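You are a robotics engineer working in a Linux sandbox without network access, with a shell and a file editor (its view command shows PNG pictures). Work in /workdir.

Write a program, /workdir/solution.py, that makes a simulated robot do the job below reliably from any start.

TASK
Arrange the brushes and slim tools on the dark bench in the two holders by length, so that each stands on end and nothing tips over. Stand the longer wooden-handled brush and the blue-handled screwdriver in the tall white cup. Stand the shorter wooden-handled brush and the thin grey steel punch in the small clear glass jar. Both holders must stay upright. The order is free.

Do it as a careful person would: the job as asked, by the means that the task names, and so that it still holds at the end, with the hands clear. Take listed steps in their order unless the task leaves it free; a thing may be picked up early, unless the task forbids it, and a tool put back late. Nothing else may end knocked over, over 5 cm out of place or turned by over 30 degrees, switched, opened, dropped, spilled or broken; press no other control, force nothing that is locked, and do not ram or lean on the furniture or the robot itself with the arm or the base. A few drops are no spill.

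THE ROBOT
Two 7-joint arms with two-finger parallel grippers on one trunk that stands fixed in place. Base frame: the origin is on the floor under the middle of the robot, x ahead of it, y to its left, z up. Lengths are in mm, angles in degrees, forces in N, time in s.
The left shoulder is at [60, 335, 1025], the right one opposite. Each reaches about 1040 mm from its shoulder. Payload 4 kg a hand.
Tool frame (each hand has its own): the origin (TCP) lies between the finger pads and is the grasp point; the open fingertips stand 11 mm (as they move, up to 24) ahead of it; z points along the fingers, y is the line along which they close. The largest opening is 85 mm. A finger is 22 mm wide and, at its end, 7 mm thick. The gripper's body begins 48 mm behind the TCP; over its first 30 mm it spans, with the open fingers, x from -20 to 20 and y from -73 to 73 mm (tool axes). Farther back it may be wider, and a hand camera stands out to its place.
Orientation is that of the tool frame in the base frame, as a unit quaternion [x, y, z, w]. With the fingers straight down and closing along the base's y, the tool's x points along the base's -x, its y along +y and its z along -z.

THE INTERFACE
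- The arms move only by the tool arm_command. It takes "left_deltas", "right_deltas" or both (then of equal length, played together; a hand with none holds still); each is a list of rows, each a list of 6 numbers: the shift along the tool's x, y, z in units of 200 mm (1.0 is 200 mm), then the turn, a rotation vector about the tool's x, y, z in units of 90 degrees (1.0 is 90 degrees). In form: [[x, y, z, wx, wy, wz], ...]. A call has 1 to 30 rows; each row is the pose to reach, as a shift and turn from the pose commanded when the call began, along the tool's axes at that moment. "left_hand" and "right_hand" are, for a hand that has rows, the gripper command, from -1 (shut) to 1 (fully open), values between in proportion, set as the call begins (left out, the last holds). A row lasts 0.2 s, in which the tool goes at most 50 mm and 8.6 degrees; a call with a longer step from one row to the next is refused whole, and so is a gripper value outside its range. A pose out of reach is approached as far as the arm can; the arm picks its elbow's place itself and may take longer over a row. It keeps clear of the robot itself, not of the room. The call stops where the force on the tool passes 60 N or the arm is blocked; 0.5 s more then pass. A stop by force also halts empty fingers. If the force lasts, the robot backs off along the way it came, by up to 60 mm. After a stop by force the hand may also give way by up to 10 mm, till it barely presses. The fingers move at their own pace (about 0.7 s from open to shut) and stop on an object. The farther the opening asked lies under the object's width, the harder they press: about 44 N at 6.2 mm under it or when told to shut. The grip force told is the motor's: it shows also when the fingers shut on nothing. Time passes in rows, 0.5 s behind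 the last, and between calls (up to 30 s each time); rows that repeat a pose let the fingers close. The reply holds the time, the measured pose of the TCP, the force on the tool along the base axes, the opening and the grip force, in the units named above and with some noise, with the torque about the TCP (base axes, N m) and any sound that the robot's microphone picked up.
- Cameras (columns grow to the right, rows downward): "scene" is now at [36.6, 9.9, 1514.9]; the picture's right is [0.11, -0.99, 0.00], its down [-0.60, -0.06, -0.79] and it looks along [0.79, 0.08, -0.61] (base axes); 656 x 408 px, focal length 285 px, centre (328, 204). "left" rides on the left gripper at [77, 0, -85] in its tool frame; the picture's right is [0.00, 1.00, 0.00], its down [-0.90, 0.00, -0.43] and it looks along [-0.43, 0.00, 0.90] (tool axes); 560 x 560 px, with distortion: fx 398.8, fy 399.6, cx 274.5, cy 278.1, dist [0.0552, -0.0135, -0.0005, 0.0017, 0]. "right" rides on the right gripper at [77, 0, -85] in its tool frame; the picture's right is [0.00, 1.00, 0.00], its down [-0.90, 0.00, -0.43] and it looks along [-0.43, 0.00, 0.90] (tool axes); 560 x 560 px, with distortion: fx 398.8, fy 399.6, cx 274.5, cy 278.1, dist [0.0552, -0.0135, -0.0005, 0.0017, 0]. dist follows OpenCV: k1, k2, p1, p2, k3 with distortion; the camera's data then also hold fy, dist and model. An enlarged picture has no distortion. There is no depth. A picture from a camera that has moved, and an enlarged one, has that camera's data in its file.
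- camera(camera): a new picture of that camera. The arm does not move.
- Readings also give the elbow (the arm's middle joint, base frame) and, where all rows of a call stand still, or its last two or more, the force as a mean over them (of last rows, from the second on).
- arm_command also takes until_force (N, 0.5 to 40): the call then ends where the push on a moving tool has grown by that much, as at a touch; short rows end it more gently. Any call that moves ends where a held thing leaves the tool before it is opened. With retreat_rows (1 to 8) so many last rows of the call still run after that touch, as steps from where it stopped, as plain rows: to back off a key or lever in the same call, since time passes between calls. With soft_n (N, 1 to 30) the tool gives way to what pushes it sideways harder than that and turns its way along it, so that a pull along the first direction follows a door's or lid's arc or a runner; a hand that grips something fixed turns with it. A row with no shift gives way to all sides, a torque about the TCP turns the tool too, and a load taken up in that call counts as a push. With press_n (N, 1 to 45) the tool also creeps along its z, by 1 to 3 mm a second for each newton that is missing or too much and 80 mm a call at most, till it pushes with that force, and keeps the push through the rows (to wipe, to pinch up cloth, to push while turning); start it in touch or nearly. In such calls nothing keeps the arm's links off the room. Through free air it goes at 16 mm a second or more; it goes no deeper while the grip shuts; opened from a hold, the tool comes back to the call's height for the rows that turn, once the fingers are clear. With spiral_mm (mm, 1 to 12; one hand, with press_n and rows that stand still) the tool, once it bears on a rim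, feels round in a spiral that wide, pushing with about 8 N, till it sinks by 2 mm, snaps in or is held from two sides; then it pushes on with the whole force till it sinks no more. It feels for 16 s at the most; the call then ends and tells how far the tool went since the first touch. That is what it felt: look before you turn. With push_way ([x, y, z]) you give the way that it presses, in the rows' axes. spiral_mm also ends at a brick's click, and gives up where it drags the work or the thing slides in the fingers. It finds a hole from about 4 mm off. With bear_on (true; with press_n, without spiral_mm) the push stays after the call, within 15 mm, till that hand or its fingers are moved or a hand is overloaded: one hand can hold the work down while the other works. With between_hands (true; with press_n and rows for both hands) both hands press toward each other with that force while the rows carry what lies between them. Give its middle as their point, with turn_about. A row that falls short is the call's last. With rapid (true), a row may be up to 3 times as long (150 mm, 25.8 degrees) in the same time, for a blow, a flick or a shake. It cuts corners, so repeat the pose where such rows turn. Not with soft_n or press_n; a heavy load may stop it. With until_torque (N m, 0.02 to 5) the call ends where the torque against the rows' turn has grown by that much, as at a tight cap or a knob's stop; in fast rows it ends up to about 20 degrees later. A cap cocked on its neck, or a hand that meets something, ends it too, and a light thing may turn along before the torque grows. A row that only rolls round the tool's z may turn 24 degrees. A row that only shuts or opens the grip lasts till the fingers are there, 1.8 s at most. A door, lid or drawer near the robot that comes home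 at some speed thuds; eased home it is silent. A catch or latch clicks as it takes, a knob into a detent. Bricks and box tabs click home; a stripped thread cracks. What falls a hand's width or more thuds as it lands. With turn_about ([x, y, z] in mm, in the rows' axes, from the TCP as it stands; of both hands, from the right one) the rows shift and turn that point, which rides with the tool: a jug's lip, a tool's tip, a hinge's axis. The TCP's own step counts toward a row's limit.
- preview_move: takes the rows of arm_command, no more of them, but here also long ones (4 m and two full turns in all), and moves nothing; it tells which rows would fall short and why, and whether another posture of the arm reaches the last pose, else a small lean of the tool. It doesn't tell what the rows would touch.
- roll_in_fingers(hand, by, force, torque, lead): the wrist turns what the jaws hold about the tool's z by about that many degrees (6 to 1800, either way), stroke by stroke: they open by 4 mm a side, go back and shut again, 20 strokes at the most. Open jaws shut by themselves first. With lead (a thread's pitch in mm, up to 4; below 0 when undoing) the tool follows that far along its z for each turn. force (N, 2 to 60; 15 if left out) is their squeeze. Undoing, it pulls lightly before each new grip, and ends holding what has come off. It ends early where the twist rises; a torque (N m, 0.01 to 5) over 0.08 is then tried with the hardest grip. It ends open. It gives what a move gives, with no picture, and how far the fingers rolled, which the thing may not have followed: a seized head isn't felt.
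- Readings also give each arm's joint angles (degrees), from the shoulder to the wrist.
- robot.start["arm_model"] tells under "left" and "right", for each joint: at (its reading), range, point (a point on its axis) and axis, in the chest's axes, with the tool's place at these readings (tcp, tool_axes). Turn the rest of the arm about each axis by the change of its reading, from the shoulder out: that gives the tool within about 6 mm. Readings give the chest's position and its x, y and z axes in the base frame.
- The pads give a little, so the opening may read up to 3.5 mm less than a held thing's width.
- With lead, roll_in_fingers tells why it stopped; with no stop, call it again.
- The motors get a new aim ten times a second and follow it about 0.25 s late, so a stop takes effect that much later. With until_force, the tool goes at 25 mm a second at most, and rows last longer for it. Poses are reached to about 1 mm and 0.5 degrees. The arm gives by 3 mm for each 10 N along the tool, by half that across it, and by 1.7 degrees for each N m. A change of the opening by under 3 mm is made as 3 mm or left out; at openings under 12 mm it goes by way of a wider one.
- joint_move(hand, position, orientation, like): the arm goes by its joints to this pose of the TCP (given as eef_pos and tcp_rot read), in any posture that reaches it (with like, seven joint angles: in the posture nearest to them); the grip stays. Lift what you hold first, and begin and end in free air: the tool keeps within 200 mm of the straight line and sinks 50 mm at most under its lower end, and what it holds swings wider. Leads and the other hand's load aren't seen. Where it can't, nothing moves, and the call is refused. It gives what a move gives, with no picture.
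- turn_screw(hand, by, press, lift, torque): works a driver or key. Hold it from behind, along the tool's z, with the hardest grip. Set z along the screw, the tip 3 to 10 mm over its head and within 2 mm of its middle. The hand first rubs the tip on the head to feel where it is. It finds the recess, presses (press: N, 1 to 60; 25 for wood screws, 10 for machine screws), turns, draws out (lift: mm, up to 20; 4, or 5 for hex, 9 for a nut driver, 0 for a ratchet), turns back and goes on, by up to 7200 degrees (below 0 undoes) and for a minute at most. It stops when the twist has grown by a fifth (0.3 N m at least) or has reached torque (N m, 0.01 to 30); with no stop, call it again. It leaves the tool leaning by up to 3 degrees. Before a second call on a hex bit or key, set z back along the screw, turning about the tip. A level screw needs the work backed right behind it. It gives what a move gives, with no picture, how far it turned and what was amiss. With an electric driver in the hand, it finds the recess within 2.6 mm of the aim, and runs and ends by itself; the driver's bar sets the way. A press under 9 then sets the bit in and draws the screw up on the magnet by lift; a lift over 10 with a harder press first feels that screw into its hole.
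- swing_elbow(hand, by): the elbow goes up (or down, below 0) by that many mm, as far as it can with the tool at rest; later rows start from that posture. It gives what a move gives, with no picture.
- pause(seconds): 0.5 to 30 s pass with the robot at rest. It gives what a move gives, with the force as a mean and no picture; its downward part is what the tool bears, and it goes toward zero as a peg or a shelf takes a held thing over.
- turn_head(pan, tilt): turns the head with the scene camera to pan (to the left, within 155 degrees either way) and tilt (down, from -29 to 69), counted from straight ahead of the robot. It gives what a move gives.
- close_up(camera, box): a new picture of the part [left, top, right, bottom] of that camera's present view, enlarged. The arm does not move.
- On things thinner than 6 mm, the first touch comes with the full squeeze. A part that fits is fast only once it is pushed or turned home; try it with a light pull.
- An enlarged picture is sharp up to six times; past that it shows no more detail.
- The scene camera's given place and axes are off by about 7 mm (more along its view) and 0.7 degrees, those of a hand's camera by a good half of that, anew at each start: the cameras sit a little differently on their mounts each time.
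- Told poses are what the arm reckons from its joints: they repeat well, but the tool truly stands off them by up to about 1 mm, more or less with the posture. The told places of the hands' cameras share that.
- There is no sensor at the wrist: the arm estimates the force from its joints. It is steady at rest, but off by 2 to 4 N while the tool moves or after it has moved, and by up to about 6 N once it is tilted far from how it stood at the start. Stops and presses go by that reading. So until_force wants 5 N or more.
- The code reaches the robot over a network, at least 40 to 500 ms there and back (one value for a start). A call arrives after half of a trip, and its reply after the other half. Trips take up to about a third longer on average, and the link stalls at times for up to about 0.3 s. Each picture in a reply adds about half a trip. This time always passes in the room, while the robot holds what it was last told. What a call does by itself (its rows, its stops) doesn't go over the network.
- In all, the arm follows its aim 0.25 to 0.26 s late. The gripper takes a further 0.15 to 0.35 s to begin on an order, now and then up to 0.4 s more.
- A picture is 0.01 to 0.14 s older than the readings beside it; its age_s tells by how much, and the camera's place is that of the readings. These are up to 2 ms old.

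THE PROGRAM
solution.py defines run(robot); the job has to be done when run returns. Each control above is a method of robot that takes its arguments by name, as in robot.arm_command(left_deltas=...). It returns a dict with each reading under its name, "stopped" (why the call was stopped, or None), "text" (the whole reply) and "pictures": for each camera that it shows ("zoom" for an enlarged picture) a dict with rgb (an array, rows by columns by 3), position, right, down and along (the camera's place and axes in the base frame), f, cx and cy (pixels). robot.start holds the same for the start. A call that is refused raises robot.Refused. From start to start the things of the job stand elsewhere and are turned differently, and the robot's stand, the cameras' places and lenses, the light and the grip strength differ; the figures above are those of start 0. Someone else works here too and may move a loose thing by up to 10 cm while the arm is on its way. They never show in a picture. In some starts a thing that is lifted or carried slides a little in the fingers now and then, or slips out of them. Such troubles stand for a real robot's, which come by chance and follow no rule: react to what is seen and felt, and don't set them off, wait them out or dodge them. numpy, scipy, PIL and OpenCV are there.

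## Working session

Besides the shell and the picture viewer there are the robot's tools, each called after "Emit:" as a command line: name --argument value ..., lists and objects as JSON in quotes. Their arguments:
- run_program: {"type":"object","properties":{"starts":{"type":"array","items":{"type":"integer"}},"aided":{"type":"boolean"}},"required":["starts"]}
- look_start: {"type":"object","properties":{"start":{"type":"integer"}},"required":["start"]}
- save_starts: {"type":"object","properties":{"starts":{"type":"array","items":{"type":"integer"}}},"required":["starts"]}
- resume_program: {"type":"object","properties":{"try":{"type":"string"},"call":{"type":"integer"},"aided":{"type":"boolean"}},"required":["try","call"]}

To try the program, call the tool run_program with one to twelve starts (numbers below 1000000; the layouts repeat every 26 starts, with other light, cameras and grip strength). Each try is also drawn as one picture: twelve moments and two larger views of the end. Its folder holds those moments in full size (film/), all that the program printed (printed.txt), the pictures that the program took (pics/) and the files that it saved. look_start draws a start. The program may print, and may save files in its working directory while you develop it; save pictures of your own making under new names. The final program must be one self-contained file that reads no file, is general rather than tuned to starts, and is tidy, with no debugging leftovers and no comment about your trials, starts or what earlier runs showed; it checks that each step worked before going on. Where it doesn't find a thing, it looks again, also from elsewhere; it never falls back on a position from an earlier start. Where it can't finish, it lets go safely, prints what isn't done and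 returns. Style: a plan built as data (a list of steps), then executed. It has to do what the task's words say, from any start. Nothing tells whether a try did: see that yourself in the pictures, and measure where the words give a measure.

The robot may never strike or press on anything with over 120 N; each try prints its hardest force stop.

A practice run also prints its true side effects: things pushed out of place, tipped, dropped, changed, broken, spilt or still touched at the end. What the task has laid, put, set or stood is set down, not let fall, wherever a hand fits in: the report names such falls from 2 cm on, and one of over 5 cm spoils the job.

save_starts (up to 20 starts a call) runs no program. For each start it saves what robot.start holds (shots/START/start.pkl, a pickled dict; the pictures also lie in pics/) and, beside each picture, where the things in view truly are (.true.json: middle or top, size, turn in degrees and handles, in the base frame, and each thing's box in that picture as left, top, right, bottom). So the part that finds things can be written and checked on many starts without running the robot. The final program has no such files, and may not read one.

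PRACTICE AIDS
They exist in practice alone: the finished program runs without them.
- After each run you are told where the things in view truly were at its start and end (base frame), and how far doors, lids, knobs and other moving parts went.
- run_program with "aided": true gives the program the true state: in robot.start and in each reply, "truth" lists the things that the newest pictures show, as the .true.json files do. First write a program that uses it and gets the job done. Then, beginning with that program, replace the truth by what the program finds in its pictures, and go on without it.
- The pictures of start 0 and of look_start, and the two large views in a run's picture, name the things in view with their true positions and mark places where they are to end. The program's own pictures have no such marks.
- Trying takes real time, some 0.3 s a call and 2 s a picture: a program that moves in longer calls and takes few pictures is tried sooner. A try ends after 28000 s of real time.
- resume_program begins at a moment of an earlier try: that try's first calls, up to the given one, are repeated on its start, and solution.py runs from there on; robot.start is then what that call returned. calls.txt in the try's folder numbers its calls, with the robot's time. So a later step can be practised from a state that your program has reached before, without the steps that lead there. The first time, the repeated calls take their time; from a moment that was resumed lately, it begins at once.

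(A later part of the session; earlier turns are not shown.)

```bash
cd /workdir/dev; cat p5_run.py p6_dev.py
```

```text
# ---------------------------------------------------------------- moving

PARKED = np.array([[swing, 6, 0, 76, 0, 98, 0] for swing in (-85.0, -65.0, -45.0, -25.0)])  # an arm out to its side


class Arm:
    """One arm: its latest readings, what it holds, and checked moves."""

    def __init__(self, robot, hand, world):
        self.robot, self.hand, self.world = robot, hand, world
        self.load, self.trail = None, []
        self.read(robot.start)

    def read(self, reply, aim=None):
        self.pose = pose(Rotation.from_quat(reply[f"{self.hand}_tcp_rot"]).as_matrix(), reply[f"{self.hand}_eef_pos"])
        self.aim = aim if aim is not None and not reply["stopped"] and apart(self.pose, aim) < 10 else self.pose
        self.joints = np.array(reply[f"{self.hand}_joint angles"])
        self.width = reply[f"{self.hand}_width"]
        if self.load and self.width < 0.5 * self.load.width:
            load, self.load = self.load, None
            self.world.let_go(load, self.pose, VAGUE)
            raise Trouble(f"the {load.rod.name} slipped out of the fingers")
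        return reply["stopped"]

    def command(self, aim, rows, **options):
        return self.read(self.robot.arm_command(**{f"{self.hand}_deltas": rows}, **options), aim)

    def set_opening(self, opening):
        if abs(opening - self.width) > 1:
            order = float(np.clip(2 * opening / FULL_OPENING - 1, -1, 1))
            self.command(self.aim, [[0.0] * 6] * 3, **{f"{self.hand}_hand": order})

    def grasp(self, load):
        """Shut the fingers and check by their opening that they hold this load or its twin."""
        opening, twin = self.width, load.twin()
        self.set_opening(0)
        if abs(twin.width - self.width) < abs(load.width - self.width) - 0.3:
            load = twin
        if not load.width - 3.5 < self.width < load.width + 2:
            self.set_opening(opening)
            self.world.doubt[load.rod.name] = VAGUE
            raise Trouble(f"the fingers missed the {load.rod.name}")
        self.load = load
        del self.world.places[load.rod.name], self.world.doubt[load.rod.name]

    def release(self, extra, way_out):
        """Open the fingers by a little and take them away."""
        load, self.load, self.trail = self.load, None, [way_out]
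        self.world.let_go(load, self.pose, LOOSE)
        self.set_opening(load.width + extra)
        self.line(way_out, 8)

    def move(self, target, step=25.0, touch=None):
        """Go straight to a pose, by this many mm a row; with touch, stop at that force. Tells if it was stopped."""
        for _ in range(8):
            shift, spin = gap(self.aim, target)
            count = int(max(np.linalg.norm(shift) / step, np.linalg.norm(spin) / min(5.0, step))) + 1
            shares = np.minimum(np.arange(1, count + 2) / count, 1)[:30, None]
            rows = np.hstack([shares * shift / 200, shares * spin / 90]).tolist()
            guard = {"until_force": touch} if touch else {}
            aim = between(self.aim, target, count + 1)[min(count, 30)]
            stopped = self.command(aim, rows, **guard)
            if stopped or count <= 30:
                return stopped
        return None

    def line(self, target, step=25.0, touch=None):
        """Go straight to a pose that has to be reached."""
        for _ in range(2):
            stopped = self.move(target, step, touch)
            if stopped:
                raise Trouble(f"the {self.hand} hand was stopped: {stopped}")
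            if apart(self.pose, target) < 3:
                self.trail.append(target)
                return
        raise Trouble(f"the {self.hand} hand fell short of its aim")

    def touch_down(self, target):
        """Lower the load till it bears, which has to happen about at this pose."""
        touched = self.move(shifted(target, 5 * UP), 3, touch=8) or self.move(shifted(target, -16 * UP), 0.8, touch=5)
        if not touched or self.pose[2, 3] > target[2, 3] + 12:
            raise Trouble(f"the {self.load.rod.name} did not come to rest at the expected height")

    def withdraw(self):
        """Go back up the way that the hand has come down."""
        while self.trail:
            T = self.trail[-1]
            if T[2, 3] > self.pose[2, 3] - 3 and apart(self.pose, T) > 3:
                self.move(T, 8)
            self.trail.pop()

    def hop(self, joints, T=None, splits=3):
        """One move by the joints; if the robot refuses it, go in halves, and in the end straight. Tells if stopped."""
        T = forward(self.hand, joints)[0] if T is None else T
        try:
            reply = self.robot.joint_move(hand=self.hand, position=T[:3, 3].tolist(), like=joints.tolist(),
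                                          orientation=Rotation.from_matrix(T[:3, :3]).as_quat().tolist())
        except self.robot.Refused:
            if not splits:
                return self.move(T, 15)
            return self.hop((self.joints + joints) / 2, None, splits - 1) or self.hop(joints, T, splits - 1)
        return self.read(reply, T)

    def travel(self, target, joints):
        """Go by the joints, clear of all things, to a pose in the given posture."""
        if apart(self.pose, target) < 1.5:
            return
        problem = self.hand, self.joints, joints, hand_beads(self.width, self.load), self.world
        corners = route(*problem, 30, 0.15) or route(*problem, 12, 0.02)
        if not corners:
            raise Trouble(f"there is no free way for the {self.hand} arm")
        stations, last, self.trail = [], self.joints, []
        for corner in corners:
            count = int(np.max(np.abs(corner - last) / [35, 25, 50, 30, 50, 40, 70])) + 1
            stations += list(np.linspace(last, corner, count + 1)[1:])
            last = corner
        for station in stations:
            stopped = self.hop(station, target if station is stations[-1] else None)
            if stopped:
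                self.trail = [shifted(self.pose, 60 * UP)]
                raise Trouble(f"the {self.hand} arm was stopped: {stopped}")
        if apart(self.pose, target) > 8:
            raise Trouble(f"the {self.hand} arm did not arrive")
        self.trail = [target]

    def park(self):
        joints = PARKED[np.argmax(arm_room(self.hand, PARKED, hand_beads(FULL_OPENING), self.world).min(-1) > 40)]
        T = forward(self.hand, joints)[0]
        if apart(self.pose, T) > 30:
            self.travel(T, joints)


# ---------------------------------------------------------------- the job

PATIENCE = 8  # setbacks with one thing after which it is given up


@dataclass
class Step:
    action: str
    things: tuple = ()

    def __str__(self):
        return " ".join([self.action, *(f"'{thing.name}'" for thing in self.things)])


class Job:
    """Builds the list of steps that remain to be done, and carries them out."""

    def __init__(self, robot):
        self.world = World()
        self.arms = {hand: Arm(robot, hand, self.world) for hand in HANDS}
        self.eyes = Eyes(robot, self.world, self.arms.values())
        self.mishaps = (Trouble, robot.Refused, ValueError, cv2.error)
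        self.setbacks = Counter()                         # by the name of the thing
        self.tried = {name: Counter() for name in RODS}   # kinds of grip
        self.costs = {}                                   # of the styles of grip for the rod last fetched
        self.chances = 0                                  # insertions that may still be tried with the present grip
        self.doubted = None                               # the place at which a holder last seemed to be missing

    def plan(self):
        def postponement(task):
            return sum(self.setbacks[rod.name] for rod, holder in TASKS if holder is task[1]) // 3

        arm = self.carrier()
        tasks = sorted((task for task in TASKS if task[0].name not in self.world.inside), key=postponement)
        tasks = [task for task in tasks if all(self.setbacks[thing.name] < PATIENCE for thing in task)]
        steps = [Step("withdraw")] if self.world.places else [Step("survey")]
        if arm:
            task = next((task for task in tasks if task[0] is arm.load.rod), None)
            if task and self.chances:
                steps += [Step("insert", task), Step("confirm", task[1:])]
                tasks = [other for other in tasks if other is not task]
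            else:
                steps += [Step("lay", (arm.load.rod,))]
        holders = [(holder,) for holder in HOLDERS.values() if self.setbacks[holder.name] < PATIENCE]
        steps += [Step("locate", holder) for holder in holders]
        for task in tasks:
            steps += [Step("locate", task[:1]), Step("fetch", task), Step("insert", task), Step("confirm", task[1:])]
        return steps + [Step("confirm", holder) for holder in holders] + [Step("park")]

    def execute(self):
        """Carry out the plan; after a step that did not work, plan again from the state that it left."""
        steps = self.plan()
        while steps and self.setbacks.total() < 5 * PATIENCE:
            step = steps.pop(0)
            try:
                getattr(self, step.action)(*step.things)
            except self.mishaps as trouble:
                print(f"{step}: {trouble}")
                self.setbacks[step.things[0].name if step.things else step.action] += getattr(trouble, "weight", 1)
                steps = self.plan()

    def carrier(self):
        return next((arm for arm in self.arms.values() if arm.load), None)

    def withdraw(self):
        for arm in self.arms.values():
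            arm.withdraw()

    def park(self, but=None):
        for arm in self.arms.values():
            if arm is not but:
                arm.park()

    def survey(self, wanted=None):
        self.park()
        return self.eyes.survey(wanted)

    def visit(self, target, size, stances, count, near=None):
        """Bring a hand's camera to so many different views of a target; yields the arm at each."""
        arms = [self.carrier()] if self.carrier() else self.arms.values()
        looks = [(*look, arm) for arm in arms for look in
                 plan_looks(arm.hand, target, size, self.world, arm.joints if near is None else near, arm.load, stances)]
        for _ in range(count):
            if not looks:
                return
            _, T, joints, arm = min(looks, key=lambda look: look[0])
            eye = (T @ CAMERA_IN_TOOL)[:3, 3]
            looks = [look for look in looks if np.linalg.norm((look[1] @ CAMERA_IN_TOOL)[:3, 3] - eye) > 110]
            self.park(but=arm)
            arm.travel(T, joints)
            if not arm.load:
                arm.set_opening(FULL_OPENING)
            yield arm

    def look_at(self, thing, stances=FROM_ABOVE, near=None):
        """Look at a thing's place till it and what stands in it are seen from near. Tells if the thing was."""
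        world, seen = self.world, False
        if thing.name in world.places:
            height, size = (thing.height, thing.radius) if thing.name in HOLDERS else (0, 40)
            for arm in self.visit(lifted(world.places[thing.name][:2, 3], BENCH + height), size, stances, 3, near):
                seen |= self.eyes.look(arm, thing) and world.is_sharp(thing.name)
                if seen and world.is_sharp(*world.contents(thing.name)):
                    break
        return seen

    def search(self, thing):
        """Look for a thing where it was, then with the head camera, then from the hands all over the bench."""
        if self.look_at(thing) or (self.survey(thing) and self.look_at(thing)):
            return True
        spots, last = self.world.bench.spots(320, 130), self.world.places.get(thing.name, self.world.places.get(CUP.name))
        for spot in spots if last is None else sorted(spots, key=lambda spot: np.linalg.norm(spot - last[:2, 3])):
            if any(self.eyes.look(arm, thing, anywhere=True) for arm in self.visit(lifted(spot, BENCH), 40, FROM_AFAR, 1)):
                if self.look_at(thing):
                    return True
        return False

    def locate(self, thing):
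        """Make sure of a thing's place, and of what stands in it."""
        world = self.world
        if world.is_sharp(thing.name, *world.contents(thing.name)):
            return
        if not self.search(thing):
            raise Lost(f"the {thing.name} is not to be found")
        for name in world.contents(thing.name):
            if not world.is_sharp(name) and self.search(RODS[name]):
                raise Trouble(f"the {name} is not in the {thing.name}")

    def confirm(self, holder):
        """See afresh that a holder stands upright with all that was put into it."""
        self.world.doubt.update(dict.fromkeys(self.world.contents(holder.name), LOOSE))
        self.locate(holder)

    def fetch(self, rod, holder):
        """Take a thing so that it can be stood in the holder; if it lies badly for that, first lay it elsewhere."""
        for _ in range(3):
            lying, tried = self.world.places[rod.name], self.tried[rod.name]
            self.costs = {style: cost + 0.6 * tried[style.kind()]
                          for style, cost in insertion_costs(rod, lying, holder, self.world).items()}
            grip = plan_direct(rod, lying, self.costs, self.world) or plan_relay(rod, lying, self.costs, self.world, tried)
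            if not grip:
                break
            self.take(grip)
            if not grip.style.middle:
                self.chances = 3
                return
            self.lay(rod)
            self.locate(rod)
        self.world.doubt[rod.name] = self.world.doubt[holder.name] = LOOSE
        raise Trouble(f"no grip on the {rod.name} serves to stand it in the {holder.name}")

    def aim_anew(self, arm, grip):
        rod = grip.load.rod
        if not self.eyes.look(arm, rod):
            self.world.doubt[rod.name] = VAGUE
            raise Trouble(f"the {rod.name} is not where it was")
        better = plan_grip(rod, self.world.places[rod.name], grip.style, self.world, arm.joints)
        if not better or apart(better.at, grip.at) > 25:
            raise Trouble(f"the {rod.name} does not lie as the grip was planned")
        return better

    def take(self, grip):
        rod, arm, self.chances = grip.load.rod, self.arms[grip.style.hand], 0
        self.tried[rod.name][grip.style.kind()] += 1
        self.park(but=arm)
        arm.travel(grip.high, grip.joints)
        arm.set_opening(FULL_OPENING)
        grip = self.aim_anew(arm, grip)
        arm.set_opening(grip.opening)
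        for _ in range(3):
            arm.line(grip.near)
            grip = self.aim_anew(arm, grip)
            if apart(arm.pose, grip.near) < 4:
                break
        arm.line(shifted(grip.at, 6 * UP), 5, touch=9)
        if rod is PUNCH:  # so thin that the fingertips have to feel for the bench
            arm.move(shifted(grip.at, -8 * UP), 0.7, touch=5)
        else:
            arm.move(grip.at, 2, touch=9)
        arm.grasp(grip.load)
        arm.line(grip.near, 10)
        arm.line(grip.high)
        self.eyes.through(arm)

    def lay(self, rod):
        arm = self.carrier()
        laying = plan_laying(arm.hand, arm.load, self.world, self.costs, arm.pose @ arm.load.grip)
        if not laying:
            raise Trouble(f"there is no room to lay the {rod.name} down")
        arm.travel(laying.high, laying.joints)
        arm.line(shifted(laying.at, 20 * UP), 5, touch=9)
        arm.touch_down(laying.at)
        arm.release(16, laying.high)

    def way_in(self, arm, holder):
        way = plan_insertion(arm.hand, arm.load, holder, self.world, arm.joints)
        if not way:
            self.chances = 0
            raise Trouble(f"the {arm.load.rod.name} cannot be stood in the {holder.name} from this grip")
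        return way

    def check_holder(self, view, holder):
        """Stop if the holder seems to be gone, unless a fresh look has already cleared that doubt."""
        place = self.world.places[holder.name]
        if (self.doubted is None or apart(self.doubted, place) > 5) and not self.eyes.may_be_there(view, holder):
            self.doubted = place
            raise Trouble(f"the {holder.name} seems to have moved")

    def insert(self, rod, holder):
        arm, self.chances = self.carrier(), self.chances - 1
        if not self.look_at(holder, PAST_A_LOAD, self.way_in(arm, holder).joints):
            self.world.doubt[holder.name], self.chances = VAGUE, 0
            raise Trouble(f"the {holder.name} is not where it was")
        for _ in range(3):
            way, foot = self.way_in(arm, holder), arm.load.foot_point()
            arm.travel(way.approach, way.joints)
            view = self.eyes.through(arm)
            if np.linalg.norm(arm.load.foot_point() - foot) < 3:
                break
        else:
            raise Trouble(f"the {rod.name} does not keep still in the fingers")
        self.check_holder(view, holder)
        arm.line(way.hover, 15)
        arm.line(between(way.hover, way.deep, 3)[1], 4, touch=8)
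        self.check_holder(self.eyes.through(arm, follow=False), holder)
        arm.line(way.deep, 4, touch=8)
        arm.touch_down(way.rest)
        arm.release(10, way.away)
        self.doubted = None

    def give_up_load(self):
        """Lower what a hand still holds till it bears, and let go of it there."""
        arm = self.carrier()
        if arm:
            above = arm.pose
            if arm.move(shifted(above, (BENCH - above[2, 3]) * UP), 4, touch=6):
                arm.release(16, above)

    def report(self):
        world = self.world
        open_points = [f"the {rod.name} was not seen to stand in the {holder.name}" for rod, holder in TASKS
                       if world.inside.get(rod.name) != holder.name or not world.is_sharp(rod.name, holder.name)]
        print("Not done: " + "; ".join(open_points) if open_points else "Done: all four stand in their holders.")


def run(robot):
    job = Job(robot)
    try:
        job.execute()
        job.give_up_load()
    except job.mishaps as trouble:
        print(trouble)
    job.report()


# ================================================================ DEV ONLY
import pickle, time, traceback, builtins
NAMES = {'paste brush': 'short brush', 'brass brush': 'long brush', 'pin punch': 'punch', 'screwdriver': 'screwdriver', 'catch jar': 'jar', 'condensate cup': 'cup'}
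LOG, REPLIES, TRUTH, STATE = [], [], {}, {'n': 0, 't': 0, 'pic': ''}
def log(text): LOG.append(text)
def print(*a):
    log('!!! ' + ' '.join(map(str, a))); builtins.print(f"[{STATE['n']} t{STATE['t']:.0f}]", *a)
def packed(reply):
    r = dict(reply)
    r['pictures'] = {k: dict(p, rgb=cv2.imencode('.png', p['rgb'])[1]) for k, p in reply.get('pictures', {}).items()}
    return r
class Proxy:
    def __init__(self, robot):
        self.robot, self.Refused, self.start = robot, robot.Refused, robot.start
        REPLIES.append(('start', {}, packed(robot.start))); self.note(robot.start)
    def note(self, reply):
        if 'truth' in reply and reply.get('pictures'):
            TRUTH.clear(); TRUTH.update({NAMES[t['name']]: t for t in reply['truth'] if t['name'] in NAMES})
    def __getattr__(self, control):
        def call(**k):
            STATE['n'] += 1
            try:
                reply = getattr(self.robot, control)(**k)
            except self.Refused as e:
                REPLIES.append((control, k, str(e))); log(f"{STATE['n']} {control} REFUSED {e}"); raise
            REPLIES.append((control, k, packed(reply))); self.note(reply)
            STATE['t'] = reply.get('t', STATE['t'])
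            h = k.get('hand') or ('left' if 'left_deltas' in k else 'right' if 'right_deltas' in k else None)
            if h:
                extra = [l for l in reply['text'].split('\n') if l and not l.startswith(('t:', 'left_', 'right_', 'chest', 'head', 'left joints', 'right joints'))]
                dq = f" dq{np.abs(np.array(k['like']) - reply[h + '_joint angles']).max():.0f}" if 'like' in k else f" rows{len(k[h + '_deltas'])}" if h + '_deltas' in k else ''
                log(f"{STATE['n']} t{reply['t']} {control[:5]} {h[0]} {np.array(reply[h + '_eef_pos']).tolist()} q{np.round(reply[h + '_joint angles']).astype(int).tolist()}{dq} w{reply[h + '_width']} F{np.array(reply[h + '_wrist_force']).tolist()} {extra or ''}")
            else:
                log(f"{STATE['n']} --- {control} {k}")
            return reply
        return call
def off(name, T):
    t = TRUTH.get(name)
    if T is None: return 'none'
    s = f"{T[:3, 3].round(1).tolist()}"
    if name in RODS: s += f" yaw{bearing(T[:3, 0]):.0f} el{np.degrees(np.arcsin(np.clip(T[2, 0], -1, 1))):.0f} up{T[2, 2]:.1f}"
    if t:
        d = T[:3, 3] - t['centre']
        s += f" ERR{d[:2 if name in HOLDERS else 3].round(1).tolist()}" + (f" dyaw{wrapped(bearing(T[:3, 0]) - t['yaw']):.1f} tilt{t['tilt']}" if name in RODS else '')
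    return s
def wrap(owner, name, after):
    f = owner[name] if isinstance(owner, dict) else getattr(owner, name)
    def g(*a, **k):
        t0 = time.process_time(); r = f(*a, **k); after(r, time.process_time() - t0, *a, **k); return r
    owner.__setitem__(name, g) if isinstance(owner, dict) else setattr(owner, name, g)
G = globals()
wrap(G, 'match_holder', lambda r, dt, v, h, s: r[0] > .15 and log(f"      {h.name} q{r[0]:.2f} {off(h.name, r[1])} {dt:.1f}s"))
wrap(G, 'match_lying', lambda r, dt, v, h, *a: r[0] > .15 and log(f"      {h.name} q{r[0]:.2f} {off(h.name, r[1])} {dt:.1f}s"))
wrap(G, 'match_standing', lambda r, dt, v, h, *a: log(f"      standing {h.name} q{r[0]:.2f} {off(h.name, r[1])} {dt:.1f}s"))
wrap(G, 'match_held', lambda r, dt, v, tool, load: log(f"      held {load.rod.name} q{r[0]:.2f} {off(load.rod.name, tool @ r[1])} foot moved {(replace(load, grip=r[1]).foot_point() - load.foot_point()).round(1).tolist()} {dt:.1f}s"))
wrap(G, 'match_mount', lambda r, dt, *a: log(f"      mount q{r[0]:.2f} {r[1].round(1)}"))
wrap(G, 'plan_insertion', lambda r, dt, hand, load, holder, world, near=None, thorough=True: thorough and log(f"      insertion {r and (round(r.cost, 2), round(r.slack, 1))} {dt:.1f}s"))
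wrap(Eyes, 'may_be_there', lambda r, dt, *a: log(f"      may_be_there {r}"))
for _name in 'withdraw survey locate confirm fetch insert lay take search'.split():
    def _w(_name=_name, f=getattr(Job, _name)):
        def g(self, *a):
            log(f"== {_name} " + ' '.join(getattr(x, 'name', None) or f"{getattr(x, 'style', x)} cost {getattr(x, 'cost', 0):.1f}" for x in a)); return f(self, *a)
        setattr(Job, _name, g)
    _w()
_run = run
def run(robot):
    t0 = time.process_time()
    try:
        _run(Proxy(robot))
    except Exception:
        log(traceback.format_exc()); builtins.print(traceback.format_exc())
    builtins.print('cpu', round(time.process_time() - t0), 'calls', STATE['n'], 'sim', STATE['t'])
    open('trace.txt', 'w').write('\n'.join(LOG) + '\n')
    pickle.dump(REPLIES, open('replies.pkl', 'wb'))
```

```bash
cd /workdir; ls runs | tail -30; cat runs/017_start26/trace.txt | cut -c1-220 | sed -n 1,220p
```

```text
010_start8
011_start1
012_start0
012_start2
012_start3
012_start4
012_start5
012_start6
013_start6
014_start6
015_start6
016_start10
016_start11
016_start12
016_start6
016_start7
016_start8
016_start9
017_start26
017_start27
017_start28
017_start29
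017_start30
017_start31
017_start32
017_start33
017_start34
017_start35
017_start36
017_start37
      mount q0.74 [ 3.9 -0.2 -6.4]
      mount q0.60 [ 3.5 -3.6 -2.7]
== survey 
1 t3.0 joint l [393.4, 325.3, 1213.1] q[6, 4, 6, 72, 0, 104, 114] dq6 w85.3 F[-0.3, -1.9, -0.9] 
2 t5.8 joint l [364.2, 491.0, 1201.4] q[-26, 5, 2, 73, 0, 102, 76] dq2 w85.3 F[1.4, -0.1, -1.2] 
3 t8.5 joint l [254.4, 624.4, 1189.5] q[-55, 6, 3, 74, 0, 100, 39] dq3 w85.3 F[0.6, -0.9, -0.4] 
4 t11.3 joint l [90.6, 689.1, 1177.9] q[-80, 7, 6, 75, -1, 98, 1] dq6 w85.3 F[0.8, -0.5, -0.6] 
5 t14.0 joint r [413.2, -309.7, 1195.9] q[2, 6, -1, 72, 0, 102, 110] dq2 w85.3 F[-0.4, 0.6, -1.4] 
6 t16.7 joint r [379.2, -488.1, 1189.6] q[-24, 6, 2, 74, 0, 100, 74] dq5 w85.3 F[-0.9, 0.1, -0.3] 
7 t19.5 joint r [262.1, -626.9, 1183.6] q[-56, 7, 0, 74, 0, 100, 37] dq1 w85.3 F[-1.2, -1.1, 0.3] 
8 t22.2 joint r [90.9, -688.7, 1178.1] q[-80, 7, 6, 75, -1, 98, 1] dq6 w85.3 F[-2.2, 0.0, -0.8] 
9 --- camera {'camera': 'scene'}
10 --- close_up {'camera': 'scene', 'box': [101, 154, 341, 304]}
11 --- close_up {'camera': 'scene', 'box': [101, 250, 341, 400]}
12 --- close_up {'camera': 'scene', 'box': [341, 154, 581, 304]}
13 --- close_up {'camera': 'scene', 'box': [341, 250, 581, 400]}
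14 --- close_up {'camera': 'scene', 'box': [416, 154, 656, 304]}
15 --- close_up {'camera': 'scene', 'box': [416, 250, 656, 400]}
      cup q0.43 [774.7, 128.4, 860.0] ERR[-5.3, -21.6] 1.6s
      jar q0.32 [950.5, 147.3, 860.0] ERR[-11.5, -24.7] 1.5s
      long brush q0.50 [696.0, -318.8, 875.0] yaw-130 el0 up1.0 ERR[-1.0, -13.8, 0.0] dyaw-0.6 tilt0 1.0s
      short brush q0.62 [649.6, 69.1, 872.0] yaw-61 el0 up1.0 ERR[-1.4, -18.9, 0.0] dyaw0.2 tilt0 0.7s
      screwdriver q0.67 [553.6, 47.0, 872.1] yaw-70 el0 up1.0 ERR[1.6, -18.0, 0.1] dyaw-0.4 tilt0 0.9s
      punch q0.58 [570.1, 223.7, 865.2] yaw-143 el0 up1.0 ERR[1.1, -22.3, 0.2] dyaw-0.9 tilt0 0.5s
== locate cup
== search cup
16 t33.5 joint l [360.8, 708.0, 1177.9] q[-48, 20, 5, 58, -1, 96, 1] dq1 w85.3 F[-1.1, -0.3, -1.9] 
17 t36.6 joint l [623.4, 512.0, 1162.4] q[-17, 31, 0, 44, 1, 92, 0] dq2 w85.3 F[0.4, 1.7, -1.0] 
18 t39.0 joint l [723.9, 143.2, 1134.0] q[16, 43, 0, 30, 0, 87, 0] dq1 w85.3 F[-0.3, 0.6, -0.8] 
19 --- camera {'camera': 'left'}
      cup q0.85 [780.2, 149.8, 860.0] ERR[0.2, -0.2] 0.6s
      jar q0.48 [962.3, 171.8, 860.0] ERR[0.3, -0.2] 0.6s
      short brush q0.77 [651.0, 88.1, 872.0] yaw-61 el0 up1.0 ERR[-0.0, 0.1, 0.0] dyaw0.4 tilt0 0.9s
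      screwdriver q0.71 [552.4, 65.3, 872.1] yaw-70 el0 up1.0 ERR[0.4, 0.3, 0.1] dyaw-0.1 tilt0 0.8s
      punch q0.46 [573.9, 241.7, 865.2] yaw-142 el0 up1.0 ERR[4.9, -4.3, 0.2] dyaw0.2 tilt0 0.7s
== locate jar
== search jar
20 t46.3 joint l [867.4, 164.5, 1054.8] q[12, 52, 1, 34, -1, 59, 1] dq1 w85.3 F[-0.6, -0.3, 0.9] 
21 --- camera {'camera': 'left'}
      cup q0.70 [780.1, 150.1, 860.0] ERR[0.1, 0.1] 0.5s
      jar q0.56 [962.3, 172.1, 860.0] ERR[0.3, 0.1] 0.6s
== locate short brush
== fetch short brush jar
== take Style(hand='left', foot=1, tilt=27, skew=0, middle=False) cost 1.0
22 t50.2 joint l [867.4, 170.9, 1095.1] q[11, 54, 1, 23, -1, 68, 1] dq1 w85.3 F[0.6, 0.9, 0.7] 
23 t52.7 joint l [758.6, 152.5, 1076.7] q[9, 40, -1, 49, -12, 66, 31] dq1 w85.3 F[0.2, -1.1, -0.2] 
24 t55.3 joint l [623.2, 138.0, 1059.6] q[7, 27, -2, 75, -23, 63, 60] dq2 w85.3 F[0.4, 0.8, 0.5] 
25 t56.5 joint l [622.8, 137.4, 1019.5] q[6, 29, -3, 80, -24, 57, 62] dq3 w85.3 F[-0.1, 1.6, 0.7] 
26 --- camera {'camera': 'left'}
      cup q0.28 [779.1, 149.2, 860.0] ERR[-0.9, -0.8] 0.6s
      short brush q0.70 [650.9, 87.4, 872.0] yaw-61 el0 up1.0 ERR[-0.1, -0.6, 0.0] dyaw0.3 tilt0 1.1s
      screwdriver q0.65 [551.5, 64.5, 872.1] yaw-71 el0 up1.0 ERR[-0.5, -0.5, 0.1] dyaw-1.2 tilt0 1.1s
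      punch q0.29 [568.8, 245.7, 865.2] yaw-143 el0 up1.0 ERR[-0.2, -0.3, 0.2] dyaw-0.7 tilt0 0.8s
27 t62.8 arm_c l [622.9, 137.5, 1019.9] q[6, 29, -3, 80, -24, 57, 62] rows3 w30.5 F[-0.2, 1.6, 0.7] 
28 t64.5 arm_c l [622.8, 136.7, 929.5] q[6, 34, -4, 89, -28, 44, 70] rows5 w30.5 F[-0.4, 0.7, 0.5] 
29 --- camera {'camera': 'left'}
      short brush q0.71 [651.0, 87.5, 872.0] yaw-61 el0 up1.0 ERR[0.0, -0.5, 0.0] dyaw0.3 tilt0 0.9s
      screwdriver q0.53 [552.0, 64.4, 872.1] yaw-71 el0 up1.0 ERR[0.0, -0.6, 0.1] dyaw-0.8 tilt0 1.0s
30 t70.2 arm_c l [623.4, 137.1, 896.1] q[4, 37, -6, 91, -29, 39, 73] rows8 w30.5 F[-0.2, 0.0, -0.3] 
31 t72.0 arm_c l [622.9, 137.0, 889.9] q[4, 37, -6, 91, -29, 38, 73] rows5 w30.5 F[-0.4, 2.4, 0.5] 
32 t73.8 arm_c l [623.0, 137.0, 890.2] q[4, 37, -6, 91, -29, 38, 73] rows3 w11.9 F[-0.3, 2.4, 1.1] 
33 t75.8 arm_c l [623.1, 136.8, 929.8] q[5, 34, -5, 88, -27, 44, 70] rows6 w11.9 F[0.8, 0.6, 1.3] 
34 t77.5 arm_c l [622.8, 137.0, 1020.5] q[7, 29, -1, 80, -25, 57, 63] rows5 w11.9 F[-0.3, 0.3, -1.3] 
35 --- camera {'camera': 'left'}
      held short brush q0.74 [650.2, 87.7, 1002.6] yaw-61 el-0 up1.0 ERR[0.2, -0.3, 0.6] dyaw0.3 tilt0 foot moved [0.4, -0.3, -0.3] 0.3s
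== insert short brush jar
      insertion (np.float64(1.24), np.float64(12.1)) 0.1s
36 t80.3 joint l [623.3, 143.6, 1110.6] q[7, 26, 0, 67, -22, 72, 58] dq1 w11.9 F[0.0, 1.0, -0.3] 
37 t82.3 joint l [771.6, 196.6, 1073.4] q[4, 36, -1, 62, -18, 50, 49] dq1 w11.9 F[-0.5, 0.1, 1.1] 
38 t84.2 joint l [893.8, 262.3, 1052.5] q[1, 45, -1, 58, -12, 29, 40] dq1 w11.9 F[-0.3, 0.2, 1.0] 
39 --- camera {'camera': 'left'}
      held short brush q0.76 [947.8, 235.5, 1052.0] yaw-31 el15 up0.9 ERR[-0.2, -0.5, -0.0] dyaw0.0 tilt23 foot moved [-4.0, 0.3, 7.5] 0.3s
      jar q0.58 [962.1, 171.9, 860.0] ERR[0.1, -0.1] 0.5s
      insertion (np.float64(1.03), np.float64(12.1)) 0.0s
40 t89.3 joint l [897.3, 250.8, 1053.1] q[0, 47, -1, 54, -26, 34, -11] dq1 w11.9 F[-0.3, 0.5, 0.9] 
41 t92.8 joint l [902.7, 229.2, 1064.8] q[-1, 48, 1, 52, -41, 38, -61] dq2 w11.9 F[0.1, 1.1, 0.0] 
42 t96.5 joint l [910.4, 207.8, 1088.4] q[-3, 50, 1, 48, -53, 42, -114] dq1 w11.9 F[-0.9, 1.4, 1.7] 
43 --- camera {'camera': 'left'}
      held short brush q0.79 [924.7, 198.3, 1030.1] yaw108 el-90 up0.0 ERR[-0.3, 0.3, -0.9] dyaw153.0 tilt90 foot moved [-0.0, 0.0, 0.1] 0.3s
      may_be_there True
44 t98.8 arm_c l [947.0, 181.7, 1088.6] q[1, 58, 5, 33, -50, 47, -124] rows4 w11.9 F[0.7, 1.0, 0.3] 
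45 t102.1 arm_c l [946.8, 182.3, 1042.4] q[0, 58, 2, 40, -53, 41, -116] rows13 w11.9 F[0.0, 0.2, 1.4] 
46 --- camera {'camera': 'left'}
      may_be_there True
47 t105.7 arm_c l [947.0, 181.7, 995.4] q[-1, 60, -2, 44, -55, 36, -109] rows13 w11.9 F[-0.3, 2.5, -0.1] 
48 t108.2 arm_c l [959.3, 199.8, 991.7] q[-4, 67, -1, 31, -55, 47, -120] rows9 w11.9 F[-0.6, 1.1, 1.4] 
49 t110.7 arm_c l [959.0, 199.9, 991.6] q[-4, 67, -1, 31, -55, 47, -120] rows28 w11.9 F[-0.6, 1.3, 2.3] ["stopped in row 9 (left hand): the force on the tool changed by as much as was asked; the commanded pose now lies o
50 t112.8 arm_c l [959.1, 199.9, 991.6] q[-4, 67, -1, 31, -55, 47, -120] rows3 w22.4 F[-0.6, 1.4, 1.5] 
51 t115.7 arm_c l [914.9, 240.2, 1031.6] q[-9, 57, -4, 45, -57, 48, -113] rows11 w22.4 F[-0.6, 0.9, 1.6] 
== confirm jar
== locate jar
== search jar
52 t119.8 joint l [889.2, 184.4, 1043.2] q[0, 57, 0, 31, -31, 60, -56] dq2 w22.4 F[1.6, 0.4, 1.0] 
53 t123.5 joint l [878.5, 187.3, 1094.8] q[10, 56, 4, 17, -4, 71, 1] dq4 w22.4 F[-0.5, 0.6, 0.5] 
54 t125.0 joint l [878.9, 186.4, 1055.5] q[10, 54, 0, 30, 0, 61, 1] dq1 w22.4 F[-1.2, 0.6, -0.3] 
55 t127.3 arm_c l [879.0, 186.4, 1055.2] q[10, 54, 0, 30, 0, 61, 1] rows3 w85.3 F[-1.2, 0.6, -0.2] 
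56 --- camera {'camera': 'left'}
      cup q0.39 [780.0, 150.3, 860.0] ERR[-0.0, 0.3] 0.5s
      jar q0.43 [962.1, 172.3, 860.0] ERR[0.1, 0.3] 0.6s
      standing short brush q0.66 [967.3, 181.2, 929.1] yaw-116 el-81 up-0.0 ERR[0.3, 0.2, 0.1] dyaw0.1 tilt92 1.7s
== locate punch
== fetch punch jar
== take Style(hand='left', foot=1, tilt=35, skew=12, middle=False) cost 4.9
57 t132.4 joint l [835.2, 199.9, 1145.2] q[9, 46, 0, 29, 0, 70, 1] dq1 w85.3 F[-0.5, 1.1, 0.5] 
58 t136.6 joint l [709.0, 257.9, 1034.1] q[-3, 48, -8, 38, -8, 89, 66] dq2 w85.3 F[-0.6, 0.4, -0.5] 
59 t140.7 joint l [565.3, 284.8, 1017.5] q[-14, 49, -14, 48, -16, 108, 130] dq2 w85.3 F[1.5, 0.5, -0.2] 
60 --- camera {'camera': 'left'}
      screwdriver q0.71 [551.1, 64.1, 872.1] yaw-71 el0 up1.0 ERR[-0.9, -0.9, 0.1] dyaw-0.7 tilt0 1.2s
      punch q0.66 [568.0, 245.1, 865.2] yaw-142 el0 up1.0 ERR[-1.0, -0.9, 0.2] dyaw-0.4 tilt0 0.7s
61 t145.3 arm_c l [565.4, 284.8, 1017.5] q[-14, 49, -14, 48, -15, 108, 130] rows3 w35.9 F[1.5, 0.5, -0.2] 
62 t147.0 arm_c l [603.5, 282.9, 927.2] q[-12, 59, -14, 44, -13, 102, 133] rows5 w35.9 F[0.8, -0.7, 0.5] 
63 --- camera {'camera': 'left'}
      screwdriver q0.30 [557.2, 67.8, 872.1] yaw-65 el0 up1.0 ERR[5.2, 2.8, 0.1] dyaw4.7 tilt0 1.2s
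      punch q0.62 [568.8, 245.8, 865.2] yaw-142 el0 up1.0 ERR[-0.2, -0.2, 0.2] dyaw-0.3 tilt0 0.8s
64 t152.1 arm_c l [611.9, 283.4, 893.3] q[-12, 62, -14, 44, -13, 100, 134] rows9 w35.9 F[0.6, 0.8, -0.5] 
65 t156.2 arm_c l [611.7, 283.1, 885.2] q[-12, 62, -14, 44, -13, 99, 134] rows22 w35.9 F[1.0, 0.1, 1.2] ["stopped in row 17 (left hand): the force on the tool changed by as much as was asked; the commanded pose now lies 
66 t157.9 arm_c l [612.1, 283.3, 886.2] q[-12, 62, -14, 44, -13, 99, 134] rows3 w11.9 F[1.1, 1.1, 2.9] 
67 t159.8 arm_c l [604.1, 283.5, 927.2] q[-12, 59, -14, 44, -13, 102, 132] rows6 w11.9 F[0.7, -0.3, -0.9] 
68 t161.7 arm_c l [560.0, 288.8, 1016.9] q[-15, 48, -16, 49, -14, 107, 130] rows6 w11.9 F[-0.6, 0.0, -0.3] 
69 --- camera {'camera': 'left'}
      held punch q0.64 [523.3, 244.1, 996.1] yaw-129 el1 up1.0 ERR[-0.7, 0.1, 0.1] dyaw-0.4 tilt1 foot moved [2.3, -1.7, -2.3] 0.3s
== insert punch jar
      insertion (np.float64(3.34), np.float64(5.8)) 0.1s
70 t164.6 joint l [534.9, 287.5, 1186.7] q[-16, 28, -19, 48, -13, 108, 130] dq2 w11.9 F[0.2, -0.4, -2.4] 
71 t167.8 joint l [738.3, 269.0, 1096.9] q[-6, 36, -7, 53, -14, 69, 86] dq1 w11.9 F[0.7, -0.1, -0.7] 
72 t171.0 joint l [892.5, 262.2, 1052.1] q[2, 45, 0, 58, -13, 30, 40] dq1 w11.9 F[-2.2, 0.6, -1.9] 
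73 --- camera {'camera': 'left'}
      held punch q0.76 [948.4, 238.2, 1043.4] yaw-29 el13 up0.9 ERR[-0.6, 0.2, -0.6] dyaw-0.3 tilt20 foot moved [-0.2, 0.3, 0.5] 0.3s
      cup q0.17 [937.9, 161.2, 860.0] ERR[249.9, 46.2] 0.3s
      jar q0.48 [961.8, 171.9, 860.0] ERR[-0.2, -0.1] 0.5s
      insertion (np.float64(3.02), np.float64(5.8)) 0.1s
74 t176.2 joint l [895.3, 244.3, 1057.3] q[-1, 46, -4, 54, -22, 34, -13] dq2 w11.9 F[-0.7, 1.4, -1.0] 
75 t180.0 joint l [896.8, 221.4, 1071.2] q[-4, 48, -7, 51, -29, 38, -68] dq2 w11.9 F[-0.2, 0.8, 0.1] 
76 t183.8 joint l [898.2, 201.0, 1093.1] q[-7, 50, -13, 48, -33, 40, -124] dq1 w11.9 F[2.0, 0.6, 0.5] 
77 --- camera {'camera': 'left'}
      held punch q0.74 [917.2, 188.0, 1035.2] yaw33 el-89 up-0.0 ERR[1.2, 0.0, -0.8] dyaw52.4 tilt91 foot moved [-0.2, 0.2, 1.0] 0.3s
      may_be_there True
78 t186.1 arm_c l [934.8, 174.4, 1092.5] q[-2, 56, -9, 33, -31, 46, -131] rows4 w11.9 F[0.3, 0.8, 1.5] 
79 t189.4 arm_c l [935.4, 174.5, 1045.9] q[-3, 58, -11, 40, -33, 39, -126] rows13 w11.9 F[0.2, 1.2, 0.4] 
80 --- camera {'camera': 'left'}
      may_be_there True
81 t193.0 arm_c l [934.8, 175.2, 1000.1] q[-4, 59, -14, 45, -35, 33, -120] rows13 w11.9 F[0.2, 0.0, 1.2] 
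82 t194.5 arm_c l [929.9, 168.6, 996.8] q[-4, 57, -15, 50, -34, 27, -116] rows4 w11.9 F[0.3, 0.5, -1.2] 
83 t197.6 arm_c l [930.4, 168.7, 990.4] q[-4, 58, -16, 51, -35, 26, -115] rows28 w11.9 F[-0.4, 0.7, 3.0] ["stopped in row 12 (left hand): the force on the tool changed by as much as was asked; the commanded pose now lies
84 t199.3 arm_c l [930.4, 168.7, 990.4] q[-4, 58, -16, 51, -35, 26, -115] rows3 w21.9 F[-0.6, 0.8, 2.3] 
85 t202.2 arm_c l [880.1, 199.9, 1039.8] q[-10, 48, -19, 63, -36, 25, -111] rows11 w21.9 F[0.2, 1.4, 0.9] 
== confirm jar
== locate jar
== search jar
86 t206.2 joint l [882.1, 211.4, 1049.0] q[-10, 49, -18, 58, -32, 32, -58] dq1 w21.9 F[0.4, 0.2, 1.0] 
87 t209.8 joint l [878.9, 220.8, 1062.1] q[-9, 48, -15, 53, -30, 39, -3] dq1 w21.9 F[0.7, 1.7, 0.8] 
88 t213.4 joint l [874.0, 233.8, 1071.2] q[-9, 49, -14, 49, -26, 46, 50] dq2 w21.9 F[0.5, 1.2, 0.8] 
89 t214.6 joint l [874.1, 233.5, 1031.5] q[-9, 50, -14, 54, -30, 40, 56] dq1 w21.9 F[-0.5, 0.4, 1.6] 
90 t216.7 arm_c l [874.1, 233.5, 1031.3] q[-9, 50, -14, 54, -30, 41, 56] rows3 w85.3 F[-0.5, 0.3, 1.5] 
91 --- camera {'camera': 'left'}
      jar q0.41 [961.8, 171.8, 860.0] ERR[-0.2, -0.2] 0.5s
      standing short brush q0.47 [966.4, 182.4, 929.2] yaw-98 el-82 up-0.0 ERR[-0.6, -0.6, 0.2] dyaw3.6 tilt91 1.2s
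      standing punch q0.52 [953.4, 171.1, 928.7] yaw-21 el-66 up0.0 ERR[-0.6, 0.1, 0.7] dyaw0.3 tilt108 0.5s
== locate long brush
== search long brush
92 t222.9 joint l [707.6, 568.0, 1078.6] q[-35, 36, -9, 60, -20, 60, 37] dq1 w85.3 F[-0.2, -0.1, 0.3] 
93 t224.9 joint l [398.8, 740.1, 1127.4] q[-60, 21, -3, 68, -11, 79, 19] dq1 w85.3 F[0.3, 0.8, 0.3] 
94 t227.7 joint l [91.4, 689.2, 1177.7] q[-82, 6, 4, 76, 0, 98, 1] dq4 w85.3 F[0.3, -0.1, -0.8] 
95 t230.0 joint r [307.8, -707.0, 1114.6] q[-55, 14, 2, 78, 0, 82, 1] dq2 w85.3 F[-0.9, 0.2, 1.0] 
96 t232.3 joint r [523.0, -575.3, 1048.4] q[-26, 20, 2, 82, 0, 64, 1] dq1 w85.3 F[1.8, 0.4, 0.3] 
97 t234.5 joint r [643.6, -319.9, 983.9] q[1, 27, 0, 86, 0, 47, 0] dq1 w85.3 F[-0.8, -2.3, -0.8] 
98 --- camera {'camera': 'right'}
      long brush q0.79 [696.7, -305.9, 875.0] yaw-129 el0 up1.0 ERR[-0.3, -0.9, 0.0] dyaw-0.4 tilt0 1.1s
== fetch long brush cup
== take Style(hand='right', foot=-1, tilt=35, skew=0, middle=False) cost 0.6
99 t240.3 joint r [802.4, -459.1, 1120.3] q[-7, 28, -1, 84, 45, 11, -28] dq3 w85.3 F[-3.3, 1.6, -3.5] 
100 t243.8 joint r [818.6, -379.0, 1157.0] q[-14, 29, 0, 84, 94, -25, -61] dq0 w85.3 F[-0.5, 0.2, -1.5] 
101 t247.2 joint r [641.7, -372.2, 1018.7] q[-20, 30, 1, 82, 141, -62, -92] dq1 w85.3 F[-0.2, -2.0, -0.3] 
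102 --- camera {'camera': 'right'}
      long brush q0.83 [698.1, -306.0, 875.0] yaw-129 el0 up1.0 ERR[1.1, -1.0, 0.0] dyaw-0.5 tilt0 1.1s
103 t250.6 arm_c r [641.8, -372.1, 1018.8] q[-20, 30, 1, 82, 141, -62, -92] rows3 w40.5 F[-0.3, -2.1, -0.3] 
104 t252.3 arm_c r [643.3, -372.3, 928.5] q[-22, 36, -2, 89, 137, -51, -82] rows5 w40.5 F[0.2, -1.5, 0.9] 
105 --- camera {'camera': 'right'}
      long brush q0.85 [697.8, -305.7, 875.0] yaw-130 el0 up1.0 ERR[0.8, -0.7, 0.0] dyaw-0.5 tilt0 1.2s
106 t256.4 arm_c r [643.2, -371.9, 894.8] q[-22, 39, -2, 91, 135, -47, -78] rows8 w40.5 F[0.5, -0.4, 1.2] 
107 t257.9 arm_c r [643.4, -371.9, 888.7] q[-22, 40, -3, 92, 134, -46, -77] rows4 w40.5 F[-0.5, -0.5, 0.1] 
108 t259.6 arm_c r [643.5, -371.9, 889.0] q[-22, 40, -2, 92, 134, -46, -77] rows3 w21.9 F[-0.4, -0.4, 0.2] 
109 t261.6 arm_c r [642.7, -371.8, 928.4] q[-21, 36, 0, 90, 136, -51, -81] rows6 w21.9 F[-1.8, -1.6, -0.5] 
110 t263.3 arm_c r [642.7, -372.4, 1019.1] q[-20, 30, 2, 82, 141, -62, -91] rows5 w21.9 F[-1.0, -2.0, -0.1] 
111 --- camera {'camera': 'right'}
      held long brush q0.84 [697.5, -306.3, 1006.9] yaw-130 el-1 up1.0 ERR[0.5, -0.3, 1.9] dyaw-0.7 tilt0 foot moved [2.8, 0.8, -3.1] 0.3s
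== insert long brush cup
      insertion (np.float64(1.16), np.float64(24.8)) 0.0s
112 t266.8 joint r [771.9, -204.3, 1054.1] q[-5, 43, 3, 60, 130, -63, -88] dq2 w21.9 F[0.3, -2.3, -2.7] 
113 t269.4 joint r [811.9, 21.3, 1087.5] q[9, 55, -1, 40, 122, -60, -85] dq1 w21.9 F[-2.5, -2.8, -2.1] 
114 --- camera {'camera': 'right'}
      held long brush q0.79 [825.8, 103.7, 1111.5] yaw-97 el-24 up0.9 ERR[-0.2, -0.3, 2.5] dyaw-0.1 tilt28 foot moved [0.1, 0.1, 0.3] 0.3s
      cup q0.45 [688.3, 116.8, 860.0] ERR[0.3, 1.8] 0.6s
      jar q0.31 [965.0, 171.5, 860.0] ERR[3.0, -0.5] 0.5s
115 t273.2 joint r [734.6, 104.2, 1096.1] q[23, 43, 10, 64, 107, -48, -93] dq1 w21.9 F[1.3, -0.8, -2.7] 
116 t275.1 joint r [655.2, 106.3, 1087.3] q[36, 31, 16, 88, 94, -32, -102] dq2 w21.9 F[1.1, -1.4, -3.1] 
117 --- camera {'camera': 'right'}
      held long brush q0.74 [717.7, 162.9, 1110.5] yaw-140 el-24 up0.9 ERR[-0.3, -1.1, 1.5] dyaw-0.5 tilt28 foot moved [-0.7, 0.1, 0.8] 0.3s
      cup q0.43 [687.7, 113.8, 860.0] ERR[-0.3, -1.2] 0.6s
      jar q0.30 [960.9, 167.0, 860.0] ERR[-1.1, -5.0] 0.5s
118 t282.9 joint r [699.3, 98.2, 1140.1] q[37, 36, 26, 63, 122, -50, -36] dq1 w21.9 F[0.0, -2.0, -2.3] 
119 joint_move REFUSED it found no way there; nothing moved
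120 t285.8 joint r [719.7, 63.0, 1153.5] q[37, 39, 32, 50, 134, -60, -2] dq1 w21.9 F[-1.1, -1.9, 0.0] 
121 t288.6 joint r [742.4, 21.3, 1171.6] q[39, 42, 38, 37, 147, -69, 32] dq2 w21.9 F[-2.5, -0.8, -2.2] 
122 --- camera {'camera': 'right'}
      held long brush q0.77 [741.4, -1.8, 1087.7] yaw71 el67 up0.3 ERR[-1.6, 1.2, -0.3] dyaw-1.4 tilt71 foot moved [0.4, 1.9, -0.5] 0.4s
      cup q0.50 [759.6, 31.8, 860.0] ERR[-2.4, 2.8] 0.6s
!!! insert 'long brush' 'cup': the cup is not where it was
== withdraw 
== lay long brush
123 t292.7 joint r [696.7, -6.9, 1267.5] q[37, 37, 39, 27, 147, -83, 29] dq3 w21.9 F[0.2, -1.3, -1.2] 
124 t295.7 joint r [727.1, 140.2, 1320.1] q[35, 37, 27, 40, 120, -53, 8] dq1 w21.9 F[0.7, -3.1, -1.7] 
125 t299.2 joint r [794.9, 132.9, 1347.6] q[34, 37, 17, 53, 90, -22, -12] dq1 w21.9 F[0.0, 2.6, -2.6] 
126 joint_move REFUSED it found no way there; nothing moved
127 t301.2 joint r [826.3, 85.9, 1298.1] q[33, 37, 11, 60, 74, -8, -21] dq2 w21.9 F[-0.6, 0.8, -2.8] 
128 t302.8 joint r [830.9, 38.8, 1199.1] q[35, 37, 11, 67, 60, 6, -33] dq2 w21.9 F[-0.5, 1.6, -1.5] 
129 t305.9 joint r [679.2, -35.2, 958.3] q[33, 37, 0, 80, 30, 37, -53] dq1 w20.0 F[-0.8, 0.1, 0.7] 
130 t309.0 arm_c r [679.2, -35.0, 908.2] q[35, 41, 3, 84, 32, 30, -57] rows12 w20.0 F[-1.6, -1.4, -1.3] 
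131 t311.1 arm_c r [679.4, -35.0, 893.9] q[36, 42, 4, 84, 33, 28, -58] rows7 w20.0 F[-2.6, -2.1, 0.2] 
132 t314.9 arm_c r [679.2, -35.1, 885.6] q[36, 43, 5, 85, 33, 27, -59] rows28 w20.0 F[0.3, -0.3, 2.0] ["stopped in row 15 (right hand): the force on the tool changed by as much as was asked; the commanded pose now lies o
```

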